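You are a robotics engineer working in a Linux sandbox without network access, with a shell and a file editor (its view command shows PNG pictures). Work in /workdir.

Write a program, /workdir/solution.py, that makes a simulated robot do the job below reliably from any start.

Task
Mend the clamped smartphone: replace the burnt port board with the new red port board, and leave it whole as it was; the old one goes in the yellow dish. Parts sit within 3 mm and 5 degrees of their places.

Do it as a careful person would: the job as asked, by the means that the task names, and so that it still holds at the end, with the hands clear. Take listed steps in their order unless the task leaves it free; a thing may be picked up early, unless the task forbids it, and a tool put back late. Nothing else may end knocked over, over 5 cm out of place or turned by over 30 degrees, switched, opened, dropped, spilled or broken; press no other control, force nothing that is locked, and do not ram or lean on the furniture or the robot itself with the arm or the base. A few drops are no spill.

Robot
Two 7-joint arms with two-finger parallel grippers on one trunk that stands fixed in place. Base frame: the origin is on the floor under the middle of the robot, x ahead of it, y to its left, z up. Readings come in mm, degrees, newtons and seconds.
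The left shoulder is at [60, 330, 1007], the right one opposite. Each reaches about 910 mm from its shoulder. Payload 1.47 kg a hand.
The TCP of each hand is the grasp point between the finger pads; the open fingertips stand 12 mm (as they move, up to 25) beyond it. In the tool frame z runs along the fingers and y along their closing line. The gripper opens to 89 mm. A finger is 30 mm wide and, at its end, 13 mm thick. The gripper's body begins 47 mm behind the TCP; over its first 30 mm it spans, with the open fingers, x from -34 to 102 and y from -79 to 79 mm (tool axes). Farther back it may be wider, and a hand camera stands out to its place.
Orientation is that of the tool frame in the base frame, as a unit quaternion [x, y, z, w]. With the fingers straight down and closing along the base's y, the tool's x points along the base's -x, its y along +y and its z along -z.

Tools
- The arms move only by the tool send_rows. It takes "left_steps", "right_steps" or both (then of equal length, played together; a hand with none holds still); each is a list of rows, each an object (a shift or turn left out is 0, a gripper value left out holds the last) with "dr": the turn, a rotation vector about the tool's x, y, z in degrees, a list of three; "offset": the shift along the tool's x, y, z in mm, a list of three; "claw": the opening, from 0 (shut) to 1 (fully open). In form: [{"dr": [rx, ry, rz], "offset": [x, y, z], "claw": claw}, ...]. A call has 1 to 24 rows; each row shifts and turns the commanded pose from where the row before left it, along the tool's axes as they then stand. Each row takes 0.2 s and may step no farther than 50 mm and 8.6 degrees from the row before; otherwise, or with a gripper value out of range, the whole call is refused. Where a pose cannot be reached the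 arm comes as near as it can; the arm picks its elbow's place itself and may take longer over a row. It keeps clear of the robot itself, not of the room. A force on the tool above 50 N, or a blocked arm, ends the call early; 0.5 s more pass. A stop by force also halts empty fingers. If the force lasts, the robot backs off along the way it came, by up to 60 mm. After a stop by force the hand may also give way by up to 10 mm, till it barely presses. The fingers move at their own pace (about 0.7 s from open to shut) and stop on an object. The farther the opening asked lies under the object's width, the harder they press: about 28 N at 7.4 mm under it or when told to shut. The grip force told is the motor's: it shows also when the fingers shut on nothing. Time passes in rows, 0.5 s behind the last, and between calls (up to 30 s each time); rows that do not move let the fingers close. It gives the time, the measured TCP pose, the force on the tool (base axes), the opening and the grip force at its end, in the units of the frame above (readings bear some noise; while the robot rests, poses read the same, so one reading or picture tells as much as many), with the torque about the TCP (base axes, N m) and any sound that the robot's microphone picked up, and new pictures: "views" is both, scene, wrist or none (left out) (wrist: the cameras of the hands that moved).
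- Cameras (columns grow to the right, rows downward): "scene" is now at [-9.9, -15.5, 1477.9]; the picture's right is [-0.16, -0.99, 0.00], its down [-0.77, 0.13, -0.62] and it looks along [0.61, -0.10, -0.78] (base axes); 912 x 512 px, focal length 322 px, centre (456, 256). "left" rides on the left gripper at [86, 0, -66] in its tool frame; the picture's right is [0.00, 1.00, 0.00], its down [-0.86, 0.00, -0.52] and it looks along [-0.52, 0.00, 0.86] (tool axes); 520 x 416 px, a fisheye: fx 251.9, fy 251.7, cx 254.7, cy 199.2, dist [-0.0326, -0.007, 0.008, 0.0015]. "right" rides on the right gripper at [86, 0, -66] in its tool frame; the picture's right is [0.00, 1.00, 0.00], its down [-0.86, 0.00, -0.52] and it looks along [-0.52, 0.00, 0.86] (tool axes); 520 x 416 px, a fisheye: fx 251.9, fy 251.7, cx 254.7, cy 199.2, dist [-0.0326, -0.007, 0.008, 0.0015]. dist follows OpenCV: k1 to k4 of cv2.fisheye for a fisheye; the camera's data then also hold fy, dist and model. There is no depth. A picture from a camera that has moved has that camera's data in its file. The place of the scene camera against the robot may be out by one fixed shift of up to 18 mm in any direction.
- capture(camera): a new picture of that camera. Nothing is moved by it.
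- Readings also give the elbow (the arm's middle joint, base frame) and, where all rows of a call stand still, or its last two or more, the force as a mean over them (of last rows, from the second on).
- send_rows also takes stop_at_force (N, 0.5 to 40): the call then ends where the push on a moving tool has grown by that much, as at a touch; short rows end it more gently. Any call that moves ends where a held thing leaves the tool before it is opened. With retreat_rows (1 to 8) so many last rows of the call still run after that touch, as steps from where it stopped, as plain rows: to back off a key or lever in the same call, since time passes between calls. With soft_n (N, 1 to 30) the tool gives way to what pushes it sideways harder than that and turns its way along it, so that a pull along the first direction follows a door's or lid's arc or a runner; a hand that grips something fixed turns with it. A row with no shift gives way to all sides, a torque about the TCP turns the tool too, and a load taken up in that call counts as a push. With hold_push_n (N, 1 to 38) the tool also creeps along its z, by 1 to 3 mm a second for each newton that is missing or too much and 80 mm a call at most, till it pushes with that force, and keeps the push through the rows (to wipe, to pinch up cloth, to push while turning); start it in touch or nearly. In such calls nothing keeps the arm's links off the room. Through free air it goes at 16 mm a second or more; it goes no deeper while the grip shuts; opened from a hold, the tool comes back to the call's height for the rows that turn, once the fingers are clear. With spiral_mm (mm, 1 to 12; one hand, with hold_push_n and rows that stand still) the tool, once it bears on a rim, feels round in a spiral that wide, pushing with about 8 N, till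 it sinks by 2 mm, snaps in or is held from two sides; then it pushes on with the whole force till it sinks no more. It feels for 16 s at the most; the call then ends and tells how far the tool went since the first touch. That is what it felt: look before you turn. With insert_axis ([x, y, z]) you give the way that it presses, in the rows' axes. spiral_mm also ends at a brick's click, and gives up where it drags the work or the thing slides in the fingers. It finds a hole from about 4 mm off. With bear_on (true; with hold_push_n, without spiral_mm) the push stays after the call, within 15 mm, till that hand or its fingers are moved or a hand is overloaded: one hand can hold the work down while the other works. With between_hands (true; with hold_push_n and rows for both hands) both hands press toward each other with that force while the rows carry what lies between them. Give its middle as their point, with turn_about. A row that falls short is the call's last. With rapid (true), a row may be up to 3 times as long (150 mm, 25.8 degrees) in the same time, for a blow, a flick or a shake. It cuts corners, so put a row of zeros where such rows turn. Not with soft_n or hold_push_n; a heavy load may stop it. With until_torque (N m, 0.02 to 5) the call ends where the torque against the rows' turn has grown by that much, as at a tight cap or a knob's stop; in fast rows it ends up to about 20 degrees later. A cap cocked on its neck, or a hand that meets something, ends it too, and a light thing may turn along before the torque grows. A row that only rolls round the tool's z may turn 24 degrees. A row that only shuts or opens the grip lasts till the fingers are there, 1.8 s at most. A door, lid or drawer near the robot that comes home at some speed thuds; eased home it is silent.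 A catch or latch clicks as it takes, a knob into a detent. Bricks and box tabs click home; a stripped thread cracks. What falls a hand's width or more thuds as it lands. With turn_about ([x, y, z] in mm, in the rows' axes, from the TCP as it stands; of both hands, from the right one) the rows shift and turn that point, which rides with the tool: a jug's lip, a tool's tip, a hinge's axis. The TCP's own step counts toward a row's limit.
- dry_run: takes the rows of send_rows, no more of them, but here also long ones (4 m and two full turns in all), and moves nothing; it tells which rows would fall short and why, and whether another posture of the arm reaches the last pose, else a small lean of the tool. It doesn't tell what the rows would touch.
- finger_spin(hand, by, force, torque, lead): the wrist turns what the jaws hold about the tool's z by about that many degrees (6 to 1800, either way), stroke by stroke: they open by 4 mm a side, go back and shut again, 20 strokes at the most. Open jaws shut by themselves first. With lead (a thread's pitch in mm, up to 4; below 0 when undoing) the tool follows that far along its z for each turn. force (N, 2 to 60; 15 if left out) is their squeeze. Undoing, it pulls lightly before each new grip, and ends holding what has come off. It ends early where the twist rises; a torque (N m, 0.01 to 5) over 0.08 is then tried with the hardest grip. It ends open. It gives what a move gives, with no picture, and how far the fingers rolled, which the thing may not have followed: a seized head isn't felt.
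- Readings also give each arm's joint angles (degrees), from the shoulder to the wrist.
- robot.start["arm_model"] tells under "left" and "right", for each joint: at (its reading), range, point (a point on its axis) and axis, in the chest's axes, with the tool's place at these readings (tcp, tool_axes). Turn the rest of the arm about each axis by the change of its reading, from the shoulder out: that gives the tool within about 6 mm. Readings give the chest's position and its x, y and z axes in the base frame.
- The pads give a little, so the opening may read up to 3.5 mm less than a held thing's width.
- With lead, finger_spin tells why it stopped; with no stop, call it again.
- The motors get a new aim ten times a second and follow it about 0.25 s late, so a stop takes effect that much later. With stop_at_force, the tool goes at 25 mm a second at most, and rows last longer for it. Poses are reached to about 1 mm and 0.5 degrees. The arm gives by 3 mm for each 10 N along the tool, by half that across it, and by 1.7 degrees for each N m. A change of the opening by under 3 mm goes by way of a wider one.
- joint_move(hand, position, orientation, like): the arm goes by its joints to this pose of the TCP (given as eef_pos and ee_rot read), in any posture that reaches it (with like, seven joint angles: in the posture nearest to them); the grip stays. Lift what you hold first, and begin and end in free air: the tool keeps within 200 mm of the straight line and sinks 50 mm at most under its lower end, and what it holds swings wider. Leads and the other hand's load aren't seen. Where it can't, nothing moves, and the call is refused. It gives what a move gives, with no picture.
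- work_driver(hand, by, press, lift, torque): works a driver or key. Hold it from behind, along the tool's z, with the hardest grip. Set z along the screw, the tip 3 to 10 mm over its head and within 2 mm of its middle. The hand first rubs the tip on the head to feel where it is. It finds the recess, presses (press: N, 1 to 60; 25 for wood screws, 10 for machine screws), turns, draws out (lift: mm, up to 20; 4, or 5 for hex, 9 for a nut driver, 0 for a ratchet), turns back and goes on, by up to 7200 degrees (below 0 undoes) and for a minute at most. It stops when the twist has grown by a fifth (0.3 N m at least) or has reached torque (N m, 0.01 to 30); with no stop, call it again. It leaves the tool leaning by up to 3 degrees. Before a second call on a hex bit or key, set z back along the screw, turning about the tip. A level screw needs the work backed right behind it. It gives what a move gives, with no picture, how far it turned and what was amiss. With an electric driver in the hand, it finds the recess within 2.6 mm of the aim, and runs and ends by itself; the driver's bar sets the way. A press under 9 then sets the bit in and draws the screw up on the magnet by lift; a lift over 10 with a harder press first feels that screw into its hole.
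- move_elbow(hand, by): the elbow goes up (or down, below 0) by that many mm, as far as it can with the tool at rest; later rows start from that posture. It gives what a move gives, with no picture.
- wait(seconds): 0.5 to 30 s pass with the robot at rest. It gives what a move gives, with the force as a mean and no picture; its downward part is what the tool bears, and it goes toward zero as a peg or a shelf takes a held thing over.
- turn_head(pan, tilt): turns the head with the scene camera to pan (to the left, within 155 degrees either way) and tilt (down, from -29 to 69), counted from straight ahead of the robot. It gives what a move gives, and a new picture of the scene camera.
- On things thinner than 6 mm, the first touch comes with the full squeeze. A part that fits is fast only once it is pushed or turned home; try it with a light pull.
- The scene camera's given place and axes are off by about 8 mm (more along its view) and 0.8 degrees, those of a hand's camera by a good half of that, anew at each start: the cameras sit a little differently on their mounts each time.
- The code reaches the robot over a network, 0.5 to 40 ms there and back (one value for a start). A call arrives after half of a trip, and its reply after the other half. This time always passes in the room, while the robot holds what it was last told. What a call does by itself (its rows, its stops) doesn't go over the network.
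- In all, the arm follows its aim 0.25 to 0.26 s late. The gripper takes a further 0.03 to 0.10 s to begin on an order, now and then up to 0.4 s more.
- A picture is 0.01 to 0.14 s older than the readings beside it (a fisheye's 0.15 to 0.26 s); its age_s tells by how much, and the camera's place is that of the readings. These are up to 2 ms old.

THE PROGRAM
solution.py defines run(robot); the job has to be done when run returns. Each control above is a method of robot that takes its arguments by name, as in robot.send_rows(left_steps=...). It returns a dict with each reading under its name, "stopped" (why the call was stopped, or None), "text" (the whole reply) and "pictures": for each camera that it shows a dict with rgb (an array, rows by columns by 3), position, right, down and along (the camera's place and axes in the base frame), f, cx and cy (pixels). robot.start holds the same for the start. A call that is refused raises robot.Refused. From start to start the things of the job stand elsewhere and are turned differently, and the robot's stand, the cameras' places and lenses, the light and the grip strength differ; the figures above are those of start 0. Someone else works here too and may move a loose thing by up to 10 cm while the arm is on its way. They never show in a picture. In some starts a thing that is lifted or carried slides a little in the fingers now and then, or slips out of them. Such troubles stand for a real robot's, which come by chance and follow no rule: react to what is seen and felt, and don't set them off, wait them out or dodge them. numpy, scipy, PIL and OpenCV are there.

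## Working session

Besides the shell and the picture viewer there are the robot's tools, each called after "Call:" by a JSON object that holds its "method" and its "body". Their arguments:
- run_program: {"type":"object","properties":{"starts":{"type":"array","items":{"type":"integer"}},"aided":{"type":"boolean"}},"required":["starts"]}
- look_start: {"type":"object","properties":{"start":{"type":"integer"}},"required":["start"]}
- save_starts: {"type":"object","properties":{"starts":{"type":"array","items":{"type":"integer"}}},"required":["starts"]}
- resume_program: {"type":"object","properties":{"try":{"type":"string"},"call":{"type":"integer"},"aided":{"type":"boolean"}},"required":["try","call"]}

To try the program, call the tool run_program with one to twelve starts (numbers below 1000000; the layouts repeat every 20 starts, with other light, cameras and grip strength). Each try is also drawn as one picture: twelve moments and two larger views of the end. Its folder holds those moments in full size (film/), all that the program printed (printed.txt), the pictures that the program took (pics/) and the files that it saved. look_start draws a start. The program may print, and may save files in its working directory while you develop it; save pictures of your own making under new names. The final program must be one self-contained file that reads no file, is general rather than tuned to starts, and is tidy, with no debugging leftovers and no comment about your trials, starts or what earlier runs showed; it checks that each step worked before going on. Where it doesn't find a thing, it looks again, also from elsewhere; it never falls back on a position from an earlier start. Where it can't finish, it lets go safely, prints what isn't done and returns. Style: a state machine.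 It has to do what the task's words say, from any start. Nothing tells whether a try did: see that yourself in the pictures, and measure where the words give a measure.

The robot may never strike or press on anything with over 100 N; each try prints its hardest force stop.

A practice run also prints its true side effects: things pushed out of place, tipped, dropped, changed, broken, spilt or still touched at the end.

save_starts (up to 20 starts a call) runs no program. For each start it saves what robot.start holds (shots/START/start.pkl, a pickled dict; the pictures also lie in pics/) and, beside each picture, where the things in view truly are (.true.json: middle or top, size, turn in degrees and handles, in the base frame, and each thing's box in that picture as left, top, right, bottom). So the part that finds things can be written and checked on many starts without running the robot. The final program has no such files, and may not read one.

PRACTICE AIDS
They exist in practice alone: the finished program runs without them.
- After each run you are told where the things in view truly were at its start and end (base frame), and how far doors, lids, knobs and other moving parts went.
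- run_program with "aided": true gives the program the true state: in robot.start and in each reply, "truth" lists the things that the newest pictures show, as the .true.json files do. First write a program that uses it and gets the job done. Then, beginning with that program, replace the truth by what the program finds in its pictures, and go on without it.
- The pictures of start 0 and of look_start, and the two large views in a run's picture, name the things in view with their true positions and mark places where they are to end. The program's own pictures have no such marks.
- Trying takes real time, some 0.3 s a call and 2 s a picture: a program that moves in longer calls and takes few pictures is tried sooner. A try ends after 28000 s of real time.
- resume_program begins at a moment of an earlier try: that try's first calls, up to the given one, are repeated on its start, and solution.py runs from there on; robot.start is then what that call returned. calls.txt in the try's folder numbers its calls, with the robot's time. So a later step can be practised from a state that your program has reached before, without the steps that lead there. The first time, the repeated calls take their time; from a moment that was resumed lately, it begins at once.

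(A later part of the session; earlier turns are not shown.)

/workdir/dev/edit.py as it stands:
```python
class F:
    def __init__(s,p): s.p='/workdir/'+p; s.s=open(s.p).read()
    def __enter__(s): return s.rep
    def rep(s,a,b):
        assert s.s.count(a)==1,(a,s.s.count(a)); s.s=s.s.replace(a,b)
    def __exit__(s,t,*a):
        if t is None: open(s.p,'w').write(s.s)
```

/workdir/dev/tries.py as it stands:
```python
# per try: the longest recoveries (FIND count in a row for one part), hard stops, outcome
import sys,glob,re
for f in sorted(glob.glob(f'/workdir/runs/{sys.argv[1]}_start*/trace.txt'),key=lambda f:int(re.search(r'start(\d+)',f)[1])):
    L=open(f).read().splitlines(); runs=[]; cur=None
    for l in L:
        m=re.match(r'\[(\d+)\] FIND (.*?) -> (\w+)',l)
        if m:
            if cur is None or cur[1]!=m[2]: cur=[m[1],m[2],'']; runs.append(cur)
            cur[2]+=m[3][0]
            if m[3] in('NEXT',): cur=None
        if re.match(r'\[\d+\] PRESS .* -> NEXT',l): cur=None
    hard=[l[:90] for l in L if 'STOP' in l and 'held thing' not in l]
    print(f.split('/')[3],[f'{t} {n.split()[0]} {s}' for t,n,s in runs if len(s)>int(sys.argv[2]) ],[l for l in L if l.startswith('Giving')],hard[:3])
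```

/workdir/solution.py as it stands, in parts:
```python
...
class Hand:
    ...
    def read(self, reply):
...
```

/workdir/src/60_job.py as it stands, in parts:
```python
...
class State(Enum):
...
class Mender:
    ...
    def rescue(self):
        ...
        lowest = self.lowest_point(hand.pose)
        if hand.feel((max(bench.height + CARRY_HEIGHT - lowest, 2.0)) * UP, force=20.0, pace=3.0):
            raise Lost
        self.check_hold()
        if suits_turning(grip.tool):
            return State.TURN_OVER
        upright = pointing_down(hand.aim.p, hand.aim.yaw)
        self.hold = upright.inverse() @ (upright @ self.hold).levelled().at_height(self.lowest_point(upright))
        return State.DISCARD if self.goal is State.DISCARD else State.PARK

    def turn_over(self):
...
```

Call:
{"method": "run_program", "body": {"starts": [108,122,123,126,127,129,131,132,134,135,137,138], "aided": true}}

```text
start 108: the program ran to its end; ended at 1056 s after 690 calls; force stops 0; side effects: none; picture: runs/053_start108/film.png
truly, at the start (base frame, mm): red port board middle [564.0, 18.0, 794.0], turned -55.0 degrees; back shell middle [495.0, 113.0, 807.0], turned -45.0 degrees; yellow dish top [651.0, -64.0, 784.0], turned -45.0 degrees; felt cleaning pad middle [587.0, 290.0, 788.0]; board rest middle [564.0, 18.0, 786.0], turned -55.0 degrees; yellow dish middle [651.0, -64.0, 791.0], turned -45.0 degrees; white parts tray middle [693.0, 198.0, 790.0], turned -45.0 degrees
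truly, at the end (base frame, mm): back shell middle [495.0, 113.0, 807.0], turned -45.0 degrees; burnt port board middle [651.0, -64.0, 786.0], turned -32.0 degrees; yellow dish top [650.0, -64.0, 784.0], turned -45.0 degrees; board rest middle [564.0, 18.0, 786.0], turned -55.0 degrees; yellow dish middle [650.0, -64.0, 791.0], turned -45.0 degrees; white parts tray middle [693.0, 198.0, 790.0], turned -45.0 degrees; felt cleaning pad middle [587.0, 290.0, 788.0]; precision screwdriver middle [831.0, 117.0, 788.0], turned 39.0 degrees; charging board middle [845.0, 12.0, 788.0], turned -37.0 degrees; fitted battery middle [877.0, 54.0, 788.0], turned -37.0 degrees; open phone middle [884.0, 64.0, 787.0], turned -37.0 degrees; red scrap tray middle [799.0, 332.0, 800.0], turned -45.0 degrees; rubber work mat middle [923.0, 32.0, 781.0], turned -45.0 degrees
truly, parts that move: tweezer leg turns from 0 (shut) to 4 (open) degrees: -0 at the start, -0 to -0 on the way, -0 at the end; left brown drawer slides from 0 (shut) to 340 (open) mm: 0 at the start, 0 to 0 on the way, 0 at the end
The phone is mended and the burnt board lies in the dish.

start 122: the program ran to its end; ended at 847 s after 595 calls; force stops 0; side effects: none; picture: runs/053_start122/film.png
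truly, at the start (base frame, mm): red port board middle [578.0, -45.0, 794.0], turned -45.0 degrees; back shell middle [530.0, 78.0, 807.0], turned -45.0 degrees; yellow dish top [686.0, -99.0, 784.0], turned -45.0 degrees; board rest middle [578.0, -45.0, 786.0], turned -45.0 degrees; felt cleaning pad middle [622.0, 255.0, 788.0]
truly, at the end (base frame, mm): back shell middle [530.0, 78.0, 807.0], turned -45.0 degrees; burnt port board middle [686.0, -100.0, 786.0], turned -33.0 degrees; yellow dish top [686.0, -99.0, 784.0], turned -45.0 degrees; board rest middle [578.0, -45.0, 786.0], turned -45.0 degrees; felt cleaning pad middle [622.0, 255.0, 788.0]; white parts tray middle [728.0, 163.0, 790.0], turned -45.0 degrees; yellow dish middle [686.0, -99.0, 791.0], turned -45.0 degrees; tweezer leg middle [791.0, 106.0, 784.0], turned to -0.0 degrees (shut 0.0, open 4.0); precision screwdriver middle [867.0, 82.0, 788.0], turned 39.0 degrees; charging board middle [880.0, -23.0, 788.0], turned -37.0 degrees; fitted battery middle [912.0, 19.0, 788.0], turned -37.0 degrees; red scrap tray middle [834.0, 297.0, 800.0], turned -45.0 degrees; open phone middle [919.0, 29.0, 787.0], turned -37.0 degrees
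truly, parts that move: tweezer leg turns from 0 (shut) to 4 (open) degrees: -0 at the start, -0 to -0 on the way, -0 at the end; left brown drawer slides from 0 (shut) to 340 (open) mm: 0 at the start, 0 to 0 on the way, 0 at the end
The phone is mended and the burnt board lies in the dish.

start 123: the program ran to its end; ended at 890 s after 622 calls; force stops 0; side effects: none; picture: runs/053_start123/film.png
truly, at the start (base frame, mm): red port board middle [596.0, 57.0, 794.0], turned -17.0 degrees; back shell middle [530.0, 149.0, 807.0], turned -45.0 degrees; yellow dish top [686.0, -28.0, 784.0], turned -45.0 degrees; felt cleaning pad middle [622.0, 326.0, 788.0]; board rest middle [596.0, 57.0, 786.0], turned -17.0 degrees; yellow dish middle [686.0, -28.0, 791.0], turned -45.0 degrees
truly, at the end (base frame, mm): back shell middle [530.0, 149.0, 807.0], turned -45.0 degrees; burnt port board middle [685.0, -29.0, 786.0], turned -29.0 degrees; yellow dish top [686.0, -28.0, 784.0], turned -45.0 degrees; board rest middle [596.0, 57.0, 786.0], turned -17.0 degrees; white parts tray middle [728.0, 234.0, 790.0], turned -45.0 degrees; yellow dish middle [686.0, -28.0, 791.0], turned -45.0 degrees; felt cleaning pad middle [622.0, 326.0, 788.0]; steel tweezers middle [804.0, 187.0, 784.0], turned 50.0 degrees; tweezer leg middle [791.0, 177.0, 784.0], turned to -0.0 degrees (shut 0.0, open 4.0); precision screwdriver middle [867.0, 153.0, 788.0], turned 39.0 degrees; charging board middle [880.0, 48.0, 788.0], turned -37.0 degrees; fitted battery middle [912.0, 90.0, 788.0], turned -37.0 degrees; red scrap tray middle [834.0, 368.0, 800.0], turned -45.0 degrees; open phone middle [919.0, 99.0, 787.0], turned -37.0 degrees; rubber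 work mat middle [958.0, 68.0, 781.0], turned -45.0 degrees
truly, parts that move: tweezer leg turns from 0 (shut) to 4 (open) degrees: -0 at the start, -0 to -0 on the way, -0 at the end
The phone is mended and the burnt board lies in the dish.

start 126: the program ran to its end; ended at 825 s after 593 calls; force stops 0; side effects: none; picture: runs/053_start126/film.png
truly, at the start (base frame, mm): red port board middle [533.0, -52.0, 794.0], turned -23.0 degrees; back shell middle [495.0, 43.0, 807.0], turned -45.0 degrees; yellow dish top [651.0, -134.0, 784.0], turned -45.0 degrees; board rest middle [533.0, -52.0, 786.0], turned -23.0 degrees; felt cleaning pad middle [587.0, 220.0, 788.0]; yellow dish middle [651.0, -134.0, 791.0], turned -45.0 degrees
truly, at the end (base frame, mm): back shell middle [495.0, 43.0, 807.0], turned -45.0 degrees; burnt port board middle [649.0, -133.0, 786.0], turned -38.0 degrees; yellow dish top [651.0, -134.0, 784.0], turned -45.0 degrees; board rest middle [533.0, -52.0, 786.0], turned -23.0 degrees; yellow dish middle [651.0, -134.0, 791.0], turned -45.0 degrees; white parts tray middle [693.0, 128.0, 790.0], turned -45.0 degrees; felt cleaning pad middle [587.0, 220.0, 788.0]; tweezer leg middle [756.0, 71.0, 784.0], turned to -0.0 degrees (shut 0.0, open 4.0); precision screwdriver middle [831.0, 47.0, 788.0], turned 39.0 degrees; charging board middle [845.0, -59.0, 788.0], turned -37.0 degrees; fitted battery middle [877.0, -16.0, 788.0], turned -37.0 degrees; red scrap tray middle [799.0, 262.0, 800.0], turned -45.0 degrees; open phone middle [884.0, -7.0, 787.0], turned -37.0 degrees
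truly, parts that move: tweezer leg turns from 0 (shut) to 4 (open) degrees: -0 at the start, -0 to -0 on the way, -0 at the end; left brown drawer slides from 0 (shut) to 340 (open) mm: 0 at the start, 0 to 0 on the way, 0 at the end
The phone is mended and the burnt board lies in the dish.

start 127: the program ran to its end; ended at 947 s after 649 calls; force stops 0; side effects: none; picture: runs/053_start127/film.png
truly, at the start (base frame, mm): red port board middle [552.0, 43.0, 794.0], turned -28.0 degrees; back shell middle [495.0, 113.0, 807.0], turned -45.0 degrees; yellow dish top [651.0, -64.0, 784.0], turned -45.0 degrees; felt cleaning pad middle [587.0, 290.0, 788.0]; board rest middle [552.0, 43.0, 786.0], turned -28.0 degrees; yellow dish middle [651.0, -64.0, 791.0], turned -45.0 degrees; white parts tray middle [693.0, 198.0, 790.0], turned -45.0 degrees
truly, at the end (base frame, mm): back shell middle [495.0, 113.0, 807.0], turned -45.0 degrees; burnt port board middle [648.0, -66.0, 786.0], turned -33.0 degrees; yellow dish top [651.0, -64.0, 784.0], turned -45.0 degrees; board rest middle [552.0, 43.0, 786.0], turned -28.0 degrees; yellow dish middle [651.0, -64.0, 791.0], turned -45.0 degrees; white parts tray middle [693.0, 198.0, 790.0], turned -45.0 degrees; steel tweezers middle [768.0, 151.0, 784.0], turned 50.0 degrees; tweezer leg middle [756.0, 141.0, 784.0], turned to -0.0 degrees (shut 0.0, open 4.0); felt cleaning pad middle [587.0, 290.0, 788.0]; precision screwdriver middle [831.0, 117.0, 788.0], turned 39.0 degrees; charging board middle [845.0, 12.0, 788.0], turned -37.0 degrees; fitted battery middle [877.0, 54.0, 788.0], turned -37.0 degrees; open phone middle [884.0, 64.0, 787.0], turned -37.0 degrees; red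 scrap tray middle [799.0, 332.0, 800.0], turned -45.0 degrees; rubber work mat middle [923.0, 32.0, 781.0], turned -45.0 degrees
truly, parts that move: tweezer leg turns from 0 (shut) to 4 (open) degrees: -0 at the start, -0 to -0 on the way, -0 at the end; left brown drawer slides from 0 (shut) to 340 (open) mm: 0 at the start, 0 to 0 on the way, 0 at the end
The phone is mended and the burnt board lies in the dish.

start 129: the program ran to its end; ended at 894 s after 621 calls; force stops 0; side effects: none; picture: runs/053_start129/film.png
truly, at the start (base frame, mm): red port board middle [647.0, 14.0, 794.0], turned -23.0 degrees; back shell middle [530.0, 78.0, 807.0], turned -45.0 degrees; yellow dish top [686.0, -99.0, 784.0], turned -45.0 degrees; yellow dish middle [686.0, -99.0, 791.0], turned -45.0 degrees; board rest middle [647.0, 14.0, 786.0], turned -23.0 degrees; felt cleaning pad middle [622.0, 255.0, 788.0]
truly, at the end (base frame, mm): back shell middle [530.0, 78.0, 807.0], turned -45.0 degrees; burnt port board middle [685.0, -98.0, 786.0], turned -35.0 degrees; yellow dish top [686.0, -99.0, 784.0], turned -45.0 degrees; board rest middle [647.0, 14.0, 786.0], turned -23.0 degrees; felt cleaning pad middle [622.0, 255.0, 788.0]; white parts tray middle [728.0, 163.0, 790.0], turned -45.0 degrees; yellow dish middle [686.0, -99.0, 791.0], turned -45.0 degrees; steel tweezers middle [804.0, 116.0, 784.0], turned 50.0 degrees; tweezer leg middle [791.0, 106.0, 784.0], turned to -0.0 degrees (shut 0.0, open 4.0); charging board middle [880.0, -23.0, 788.0], turned -37.0 degrees; fitted battery middle [912.0, 19.0, 788.0], turned -37.0 degrees; red scrap tray middle [834.0, 297.0, 800.0], turned -45.0 degrees; open phone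 middle [919.0, 28.0, 787.0], turned -37.0 degrees
truly, parts that move: tweezer leg turns from 0 (shut) to 4 (open) degrees: -0 at the start, -0 to -0 on the way, -0 at the end; left brown drawer slides from 0 (shut) to 340 (open) mm: 0 at the start, 0 to 0 on the way, 0 at the end
The phone is mended and the burnt board lies in the dish.

start 131: the program ran to its end; ended at 863 s after 606 calls; force stops 0; side effects: none; picture: runs/053_start131/film.png
truly, at the start (base frame, mm): red port board middle [637.0, 58.0, 794.0], turned -17.0 degrees; back shell middle [566.0, 113.0, 807.0], turned -45.0 degrees; yellow dish top [721.0, -63.0, 784.0], turned -45.0 degrees; board rest middle [637.0, 58.0, 786.0], turned -17.0 degrees; yellow dish middle [721.0, -63.0, 791.0], turned -45.0 degrees
truly, at the end (base frame, mm): back shell middle [566.0, 113.0, 807.0], turned -45.0 degrees; burnt port board middle [724.0, -61.0, 786.0], turned -29.0 degrees; yellow dish top [721.0, -63.0, 784.0], turned -45.0 degrees; board rest middle [637.0, 58.0, 786.0], turned -17.0 degrees; felt cleaning pad middle [657.0, 290.0, 788.0]; white parts tray middle [764.0, 198.0, 790.0], turned -45.0 degrees; yellow dish middle [721.0, -63.0, 791.0], turned -45.0 degrees; tweezer leg middle [826.0, 142.0, 784.0], turned to -0.0 degrees (shut 0.0, open 4.0); precision screwdriver middle [902.0, 118.0, 788.0], turned 39.0 degrees; charging board middle [916.0, 12.0, 788.0], turned -37.0 degrees; red scrap tray middle [870.0, 333.0, 800.0], turned -45.0 degrees; fitted battery middle [948.0, 55.0, 788.0], turned -37.0 degrees; open phone middle [955.0, 64.0, 787.0], turned -37.0 degrees
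truly, parts that move: tweezer leg turns from 0 (shut) to 4 (open) degrees: -0 at the start, -0 to -0 on the way, -0 at the end; left brown drawer slides from 0 (shut) to 340 (open) mm: 0 at the start, 0 to 0 on the way, 0 at the end
The phone is mended and the burnt board lies in the dish.

start 132: the program ran to its end; ended at 962 s after 677 calls; force stops 0; side effects: none; picture: runs/053_start132/film.png
truly, at the start (base frame, mm): red port board middle [604.0, -26.0, 794.0], turned -47.0 degrees; back shell middle [530.0, 78.0, 807.0], turned -45.0 degrees; yellow dish top [686.0, -99.0, 784.0], turned -45.0 degrees; board rest middle [604.0, -26.0, 786.0], turned -47.0 degrees; yellow dish middle [686.0, -99.0, 791.0], turned -45.0 degrees; felt cleaning pad middle [622.0, 255.0, 788.0]
truly, at the end (base frame, mm): back shell middle [530.0, 78.0, 807.0], turned -45.0 degrees; burnt port board middle [687.0, -100.0, 786.0], turned -33.0 degrees; yellow dish top [686.0, -99.0, 784.0], turned -45.0 degrees; board rest middle [604.0, -26.0, 786.0], turned -47.0 degrees; felt cleaning pad middle [622.0, 255.0, 788.0]; white parts tray middle [728.0, 163.0, 790.0], turned -45.0 degrees; yellow dish middle [686.0, -99.0, 791.0], turned -45.0 degrees; tweezer leg middle [791.0, 106.0, 784.0], turned to -0.0 degrees (shut 0.0, open 4.0); precision screwdriver middle [867.0, 82.0, 788.0], turned 39.0 degrees; charging board middle [880.0, -23.0, 788.0], turned -37.0 degrees; fitted battery middle [912.0, 19.0, 788.0], turned -37.0 degrees; red scrap tray middle [834.0, 297.0, 800.0], turned -45.0 degrees; open phone middle [919.0, 28.0, 787.0], turned -37.0 degrees
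truly, parts that move: tweezer leg turns from 0 (shut) to 4 (open) degrees: -0 at the start, -0 to -0 on the way, -0 at the end; left brown drawer slides from 0 (shut) to 340 (open) mm: 0 at the start, 0 to 0 on the way, 0 at the end
The phone is mended and the burnt board lies in the dish.

start 134: the program ran to its end; ended at 915 s after 657 calls; force stops 0; side effects: none; picture: runs/053_start134/film.png
truly, at the start (base frame, mm): red port board middle [548.0, -67.0, 794.0], turned -77.0 degrees; back shell middle [495.0, 42.0, 807.0], turned -45.0 degrees; yellow dish top [651.0, -134.0, 784.0], turned -45.0 degrees; board rest middle [548.0, -67.0, 786.0], turned -77.0 degrees; yellow dish middle [651.0, -134.0, 791.0], turned -45.0 degrees; felt cleaning pad middle [587.0, 219.0, 788.0]; white parts tray middle [693.0, 127.0, 790.0], turned -45.0 degrees
truly, at the end (base frame, mm): back shell middle [495.0, 42.0, 807.0], turned -45.0 degrees; burnt port board middle [608.0, -137.0, 786.0], turned 53.0 degrees; yellow dish top [623.0, -147.0, 784.0], turned -47.0 degrees; board rest middle [548.0, -67.0, 786.0], turned -77.0 degrees; yellow dish middle [623.0, -147.0, 791.0], turned -47.0 degrees; white parts tray middle [693.0, 127.0, 790.0], turned -45.0 degrees; felt cleaning pad middle [587.0, 219.0, 788.0]; precision screwdriver middle [831.0, 46.0, 788.0], turned 39.0 degrees; charging board middle [845.0, -59.0, 788.0], turned -37.0 degrees; fitted battery middle [877.0, -16.0, 788.0], turned -37.0 degrees; red scrap tray middle [799.0, 262.0, 800.0], turned -45.0 degrees; open phone middle [884.0, -7.0, 787.0], turned -37.0 degrees; rubber work mat middle [923.0, -39.0, 781.0], turned -45.0 degrees
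truly, parts that move: tweezer leg turns from 0 (shut) to 4 (open) degrees: -0 at the start, -0 to -0 on the way, -0 at the end; left brown drawer slides from 0 (shut) to 340 (open) mm: 0 at the start, 0 to 0 on the way, 0 at the end
The phone is mended and the burnt board lies in the dish.

start 135: the program ran to its end; ended at 1002 s after 684 calls; force stops 0; side effects: none; picture: runs/053_start135/film.png
truly, at the start (base frame, mm): red port board middle [646.0, 41.0, 794.0], turned -23.0 degrees; back shell middle [566.0, 113.0, 807.0], turned -45.0 degrees; yellow dish top [721.0, -63.0, 784.0], turned -45.0 degrees; felt cleaning pad middle [657.0, 290.0, 788.0]; board rest middle [646.0, 41.0, 786.0], turned -23.0 degrees; yellow dish middle [721.0, -63.0, 791.0], turned -45.0 degrees
truly, at the end (base frame, mm): back shell middle [566.0, 113.0, 807.0], turned -45.0 degrees; burnt port board middle [723.0, -62.0, 786.0], turned -30.0 degrees; yellow dish top [721.0, -64.0, 784.0], turned -45.0 degrees; board rest middle [646.0, 41.0, 786.0], turned -23.0 degrees; felt cleaning pad middle [657.0, 290.0, 788.0]; white parts tray middle [764.0, 198.0, 790.0], turned -45.0 degrees; yellow dish middle [721.0, -64.0, 791.0], turned -45.0 degrees; tweezer leg middle [826.0, 142.0, 784.0], turned to -0.0 degrees (shut 0.0, open 4.0); precision screwdriver middle [902.0, 118.0, 788.0], turned 39.0 degrees; charging board middle [916.0, 12.0, 788.0], turned -37.0 degrees; red scrap tray middle [870.0, 333.0, 800.0], turned -45.0 degrees; fitted battery middle [948.0, 55.0, 788.0], turned -37.0 degrees; open phone middle [955.0, 64.0, 787.0], turned -37.0 degrees
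truly, parts that move: tweezer leg turns from 0 (shut) to 4 (open) degrees: -0 at the start, -0 to -0 on the way, -0 at the end; left brown drawer slides from 0 (shut) to 340 (open) mm: 0 at the start, 0 to 0 on the way, 0 at the end
The phone is mended and the burnt board lies in the dish.

start 137: the program ran to its end; ended at 806 s after 589 calls; force stops 0; side effects: none; picture: runs/053_start137/film.png
truly, at the start (base frame, mm): red port board middle [511.0, -30.0, 794.0], turned -40.0 degrees; back shell middle [460.0, 78.0, 807.0], turned -45.0 degrees; yellow dish top [615.0, -99.0, 784.0], turned -45.0 degrees; board rest middle [511.0, -30.0, 786.0], turned -40.0 degrees; yellow dish middle [615.0, -99.0, 791.0], turned -45.0 degrees; felt cleaning pad middle [551.0, 255.0, 788.0]
truly, at the end (base frame, mm): back shell middle [460.0, 78.0, 807.0], turned -45.0 degrees; burnt port board middle [615.0, -98.0, 786.0], turned -37.0 degrees; yellow dish top [615.0, -99.0, 784.0], turned -45.0 degrees; board rest middle [511.0, -30.0, 786.0], turned -41.0 degrees; yellow dish middle [615.0, -99.0, 791.0], turned -45.0 degrees; white parts tray middle [658.0, 163.0, 790.0], turned -45.0 degrees; tweezer leg middle [720.0, 106.0, 784.0], turned to -0.0 degrees (shut 0.0, open 4.0); felt cleaning pad middle [551.0, 255.0, 788.0]; precision screwdriver middle [796.0, 82.0, 788.0], turned 39.0 degrees; charging board middle [810.0, -23.0, 788.0], turned -37.0 degrees; fitted battery middle [842.0, 19.0, 788.0], turned -37.0 degrees; open phone middle [849.0, 29.0, 787.0], turned -37.0 degrees; red scrap tray middle [764.0, 297.0, 800.0], turned -45.0 degrees; rubber work mat middle [887.0, -3.0, 781.0], turned -45.0 degrees
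truly, parts that move: tweezer leg turns from 0 (shut) to 4 (open) degrees: -0 at the start, -0 to -0 on the way, -0 at the end; left brown drawer slides from 0 (shut) to 340 (open) mm: 0 at the start, 0 to 0 on the way, 0 at the end
The phone is mended and the burnt board lies in the dish.

start 138: the program ran to its end; ended at 888 s after 623 calls; force stops 0; side effects: none; picture: runs/053_start138/film.png
truly, at the start (base frame, mm): red port board middle [640.0, 3.0, 794.0], turned -41.0 degrees; back shell middle [566.0, 113.0, 807.0], turned -45.0 degrees; yellow dish top [721.0, -63.0, 784.0], turned -45.0 degrees; felt cleaning pad middle [657.0, 290.0, 788.0]; board rest middle [640.0, 3.0, 786.0], turned -41.0 degrees
truly, at the end (base frame, mm): back shell middle [566.0, 113.0, 807.0], turned -45.0 degrees; burnt port board middle [722.0, -64.0, 786.0], turned -29.0 degrees; yellow dish top [721.0, -64.0, 784.0], turned -45.0 degrees; board rest middle [640.0, 3.0, 786.0], turned -41.0 degrees; felt cleaning pad middle [657.0, 290.0, 788.0]; white parts tray middle [764.0, 198.0, 790.0], turned -45.0 degrees; yellow dish middle [721.0, -64.0, 791.0], turned -45.0 degrees; tweezer leg middle [826.0, 142.0, 784.0], turned to -0.0 degrees (shut 0.0, open 4.0); precision screwdriver middle [902.0, 118.0, 788.0], turned 39.0 degrees; charging board middle [916.0, 12.0, 788.0], turned -37.0 degrees; red scrap tray middle [870.0, 333.0, 800.0], turned -45.0 degrees; fitted battery middle [948.0, 55.0, 788.0], turned -37.0 degrees; open phone middle [955.0, 64.0, 787.0], turned -37.0 degrees
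truly, parts that move: tweezer leg turns from 0 (shut) to 4 (open) degrees: -0 at the start, -0 to -0 on the way, -0 at the end; left brown drawer slides from 0 (shut) to 340 (open) mm: 0 at the start, 0 to 0 on the way, 0 at the end
The phone is mended and the burnt board lies in the dish.
```

```bash
cd /workdir; python3 dev/tries.py 053 4; grep -n "dish" runs/053_start134/trace.txt | cut -c1-140; n=$(grep -n "TRUE yellow" runs/053_start134/trace.txt | head -1 | cut -d: -f1); sed -n "$((n-14)),$((n+22))p" runs/053_start134/trace.txt | cut -c1-150; cat dev/verify.py; python3 dev/verify.py 053
```

```text
053_start108 ['450 speaker GGRGRRRGP'] [] []
053_start122 [] [] []
053_start123 ['490 speaker GRRGP'] [] []
053_start126 ['464 speaker GGRGP'] [] []
053_start127 [] [] []
053_start129 [] [] []
053_start131 [] [] []
053_start132 ['337 burnt GGGRRRDGN'] [] []
053_start134 ['321 burnt GGGRRN', '559 speaker GGRGP', '728 aerial GRGGP'] [] []
053_start135 ['597 battery GGGRGGP', '879 back GGGGP'] [] []
053_start137 [] [] []
053_start138 ['381 red GRRGP'] [] []
124:[314]    fit sight_dish DISH 1 3 (234.5,-14.9,0.0;-179.7) s0.89 v1.00 pic 43
134:[338]    fit sight_dish DISH 1 3 (234.8,-15.1,0.0;-179.9) s0.99 v1.00 pic 47
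140:[357]    fit sight_dish DISH 1 3 (234.9,-15.0,0.0;-179.8) s0.99 v1.00 pic 51
145:[370]    fit sight_dish DISH 1 3 (234.8,-14.7,0.0;-179.9) s0.99 v1.00 pic 55
160:[412]    fit sight_dish DISH 1 3 (234.9,-15.0,0.0;-179.9) s0.98 v1.00 pic 66
172:[443]    fit sight_dish DISH 1 3 (233.8,-15.3,0.0;-179.7) s0.70 v0.61 pic 69
177:[449]       TRUE yellow dish [234. -17.  22.] 0 0
180:[450]       TRUE yellow dish [235. -16.  51.] 0 0
182:[452]       TRUE yellow dish [224. -44.  11.] -2 0
183:[453]    fit sight_dish DISH 1 3 (224.4,-43.0,0.0;178.4) s0.97 v1.00 pic 70
379:The phone is mended and the burnt board lies in the dish.
[422] FIND burnt port board -> RESCUE (19.2,18.4,25.1;-0.1) pop open 5 q [62. 26.]
[422]    plan merit 0.86 w 46.0 tips [19.23 17.88 24.99] head -90 lean 0
[431]    feel rescue 1.5 True tips [19.47 19.46 25.79] part  w 51.7
[433]    close 43.0 w 43.5 gf 2.2 tip 0.42 fz 4.5
[434]    close 39.0 w 39.7 gf 2.6 tip 0.44 fz 5.7
[435]    close 35.0 w 39.7 gf 11.0 tip 0.54 fz 8.1
[436]    feel rescue 20.0 False tips [20.06 19.72 34.78] part (21.4,19.2,34.2;-0.4 t0.5) w 39.7
[436] RESCUE burnt port board -> DISCARD (19.2,18.4,25.1;-0.1) pop open 5 
[442]       TRUE burnt port board [235. -15.  39.] 97 12
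[443]    fit sight_dish DISH 1 3 (233.8,-15.3,0.0;-179.7) s0.70 v0.61 pic 69
[447]       TRUE burnt port board [235. -15.   8.] 97 12
[447]    feel discard 1.5 True tips [234.51 -16.27   6.84] part (235.0,-14.9,6.2;96.8 t12.3) w 39.7
[448]       TRUE burnt port board [235. -17.   6.] 97 0
[449]       TRUE burnt port board [235. -16.  17.] 97 0
[449]       TRUE yellow dish [234. -17.  22.] 0 0
[449] DISCARD burnt port board -> FIND (235.0,-14.9,4.0;96.8) pop open 5 
[450]       TRUE burnt port board [236. -16.  46.] 97 0
[450]       TRUE yellow dish [235. -16.  51.] 0 0
[452]       TRUE burnt port board [206. -47.   6.] 98 0
[452]       TRUE yellow dish [224. -44.  11.] -2 0
[453]    fit sight_dish DISH 1 3 (224.4,-43.0,0.0;178.4) s0.97 v1.00 pic 70
[457]    fit inspect OLD_BOARD 1 4 (232.1,-10.2,-26.9;97.6) s0.00 v0.00 pic 71
[457]    candidates ['(206.9,-46.8,3.8;98.3)'] pic 71
[463] FIND burnt port board -> NEXT (207.0,-46.7,4.0;98.3) pop open 5 q [52. 56.]
[467]    fit inspect NEW_BOARD 1 4 (114.4,-40.1,11.8;-32.4) s1.00 v1.00 pic 73
[469] FIND red port board -> GRIP (114.4,-40.1,12.0;-32.4)  open 5 q [59. 41.]
[473]    fit grip NEW_BOARD 1 3 (114.5,-40.2,12.0;-32.6) s0.95 v1.00 pic 75
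[476]    feel lower_to_board 1.5 False tips [109.87 -38.02  10.37] part  w 23.5
[477]    close 12.5 w 17.0 gf 9.4 tip -1.67 fz -1.0
[478] GRIP red port board -> INSERT (114.5,-40.2,12.0;-32.6)  open 5 
[481]    INJECT drop at (48.7,-47.7,36.5;-0.3 t0.1)
[482]       TRUE red port board [ 57. -44.  10.] -7 9
The red port board left the fingers.
[488]    fit inspect NEW_BOARD 1 4 (41.0,-50.3,-10.3;5.3) s0.53 v1.00 pic 76
[488]    candidates ['(56.6,-44.3,7.1;-6.8)', '(70.9,-48.6,-9.3;6.9 t41.5)'] pic 76
[492] FIND red port board -> RESCUE (56.4,-44.3,8.5;-6.8 t8.9)  open 5 q [63. 30.]
[492]    plan merit 0.98 w 17.0 tips [ 55.47 -44.24   8.46] head -7 lean 4
# verify.py RUNNO : last picture showing each inner part in its seat, against the first one that showed that seat
exec(open('/workdir/dev/env.py').read())
from multiprocessing import Pool
PARTS=[('board',OLD_BOARD,NEW_BOARD,-49.0),('speaker',SPEAKER,SPEAKER,-48.3),('battery',BATTERY,BATTERY,-7.0),('aerial',AERIAL,AERIAL,41.1)]
def one(run):
    k=int(run.split('start')[1]); t=json.load(open(f'/workdir/shots/{k%20}/pics/000_scene.true.json')); t=t if isinstance(t,list) else t.get('things',t)
    ph=Pose.flat(*[x for x in t if 'shell' in x['name']][0]['centre'][:2],780.3,-45)
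    vs=[]
    for f in sorted(glob.glob(run+'/pics/*_left.png'),key=lambda f:int(os.path.basename(f).split('_')[0]))[1:]:
        d=json.load(open(f[:-4]+'.json')); d['rgb']=cv2.imread(f)[...,::-1].copy(); vs.append(View(d,89))
    poses=[]
    for v in vs[1:7]:
        p=spot(v,CLOSED_PHONE,ph.p,25.0,3.0,[-45],count=1)[0][1]; p=fit([v],CLOSED_PHONE,p,LIFTED,(8,5,3,2)).pose; poses.append(fit([v],CLOSED_PHONE,p,FREE,(3,2,1)).pose)
    mount,ph,_=calibrate(vs[1:7],poses,780.3)
    for v in vs: v.camera=v.given.nudged(mount)
    out=run.split('/')[-1]; ims=[]
    for name,a,b,y in PARTS:
        seat=ph@Pose([0,y,DECK_HEIGHT]); seen={}
        for shape,order in ((a,range(8,len(vs))),(b,range(len(vs)-1,8,-1))):
            for i in order:
                v=vs[i]; rel=seat.inverse().apply(v.tool.p)
                if np.hypot(*rel[:2])>90 or not 25<rel[2]<55: continue
                s=fit([v],shape,seat,FLAT,(3,2,1,0.8))
                if s.support>0.75 and s.in_view>0.6 and colour_miss(v,shape,s.pose)<0.3: seen[len(seen)]=(i,s.pose); break
        if len(seen)<2 or seen[1][0]<len(vs)/2.6: out+=f' {name} NOT SEEN'; ims.append(np.zeros((150,150,3))); continue
        c=seen[0][1].change_to(seen[1][1]); out+=f' | {name} {np.hypot(*c[:2]):.1f}mm {c[5]:+.1f}d'
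        if name in('board','aerial'):
            X,Y=np.meshgrid(np.arange(-40,40,.6),np.arange(75,-75,-.6)); ims.append(vs[seen[1][0]].colours(ph.apply(np.stack([X,Y,0*X+27],-1))))
    return out,ims
R=Pool(6).map(one,sorted(glob.glob(f'/workdir/runs/{sys.argv[1]}_*')))
for o,_ in R: print(o)
save('verify',[i for _,ims in R for i in ims],12)
053_start108 | board 0.2mm +0.8d | speaker 0.3mm +0.2d | battery 0.5mm -0.1d | aerial 0.5mm +0.1d
053_start122 | board 0.2mm +1.1d | speaker 0.1mm +0.3d | battery 0.1mm -0.7d | aerial 0.3mm +0.2d
053_start123 | board 1.0mm +0.1d | speaker 0.4mm -0.1d | battery 0.3mm +0.0d | aerial 0.3mm -0.0d
053_start126 | board 0.4mm +0.3d | speaker 0.3mm -0.1d | battery 0.5mm +0.2d | aerial 0.4mm -0.2d
053_start127 | board 0.1mm +0.4d | speaker 0.1mm -0.3d | battery 0.2mm +0.3d | aerial 0.3mm -0.0d
053_start129 | board 0.6mm +0.7d | speaker 0.0mm -0.5d | battery 0.2mm +0.3d | aerial 0.7mm -0.3d
053_start131 | board 0.4mm -0.6d | speaker 0.3mm +0.2d | battery 0.1mm +0.2d | aerial 0.3mm +0.2d
053_start132 | board 0.3mm -0.0d | speaker 0.3mm +0.1d | battery 0.2mm -0.3d | aerial 0.3mm -0.2d
053_start134 | board 0.2mm -0.1d | speaker 0.2mm +0.8d | battery 0.2mm +0.5d | aerial 0.3mm +0.2d
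053_start135 | board 0.7mm -0.6d | speaker 0.3mm -0.9d | battery 0.1mm +0.5d | aerial 0.1mm -0.2d
053_start137 | board 1.3mm +0.2d | speaker 0.3mm -0.5d | battery 0.3mm -0.3d | aerial 0.4mm -0.3d
053_start138 | board 0.2mm +0.0d | speaker 0.3mm +0.7d | battery 0.1mm +0.0d | aerial 0.2mm +0.1d
```

```bash
cd /workdir; python3 - <<'E'
exec(open('dev/edit.py').read())
with F('src/60_job.py') as rep:
    rep('''        return State.DISCARD if self.goal is State.DISCARD else State.PARK
''','''        fits_in_dish = hand.opening < 25.0
        return State.DISCARD if self.goal is State.DISCARD and fits_in_dish else State.PARK
''')
E
dev/mk.sh; awk 'length>120{print FILENAME": "FNR}' solution.py; wc -l solution.py; python3 -m pyflakes solution.py 2>&1 | head; grep -n "open(\|#.*start\|debug" solution.py
```

```text
1600 solution.py
python3.13: No module named pyflakes
```

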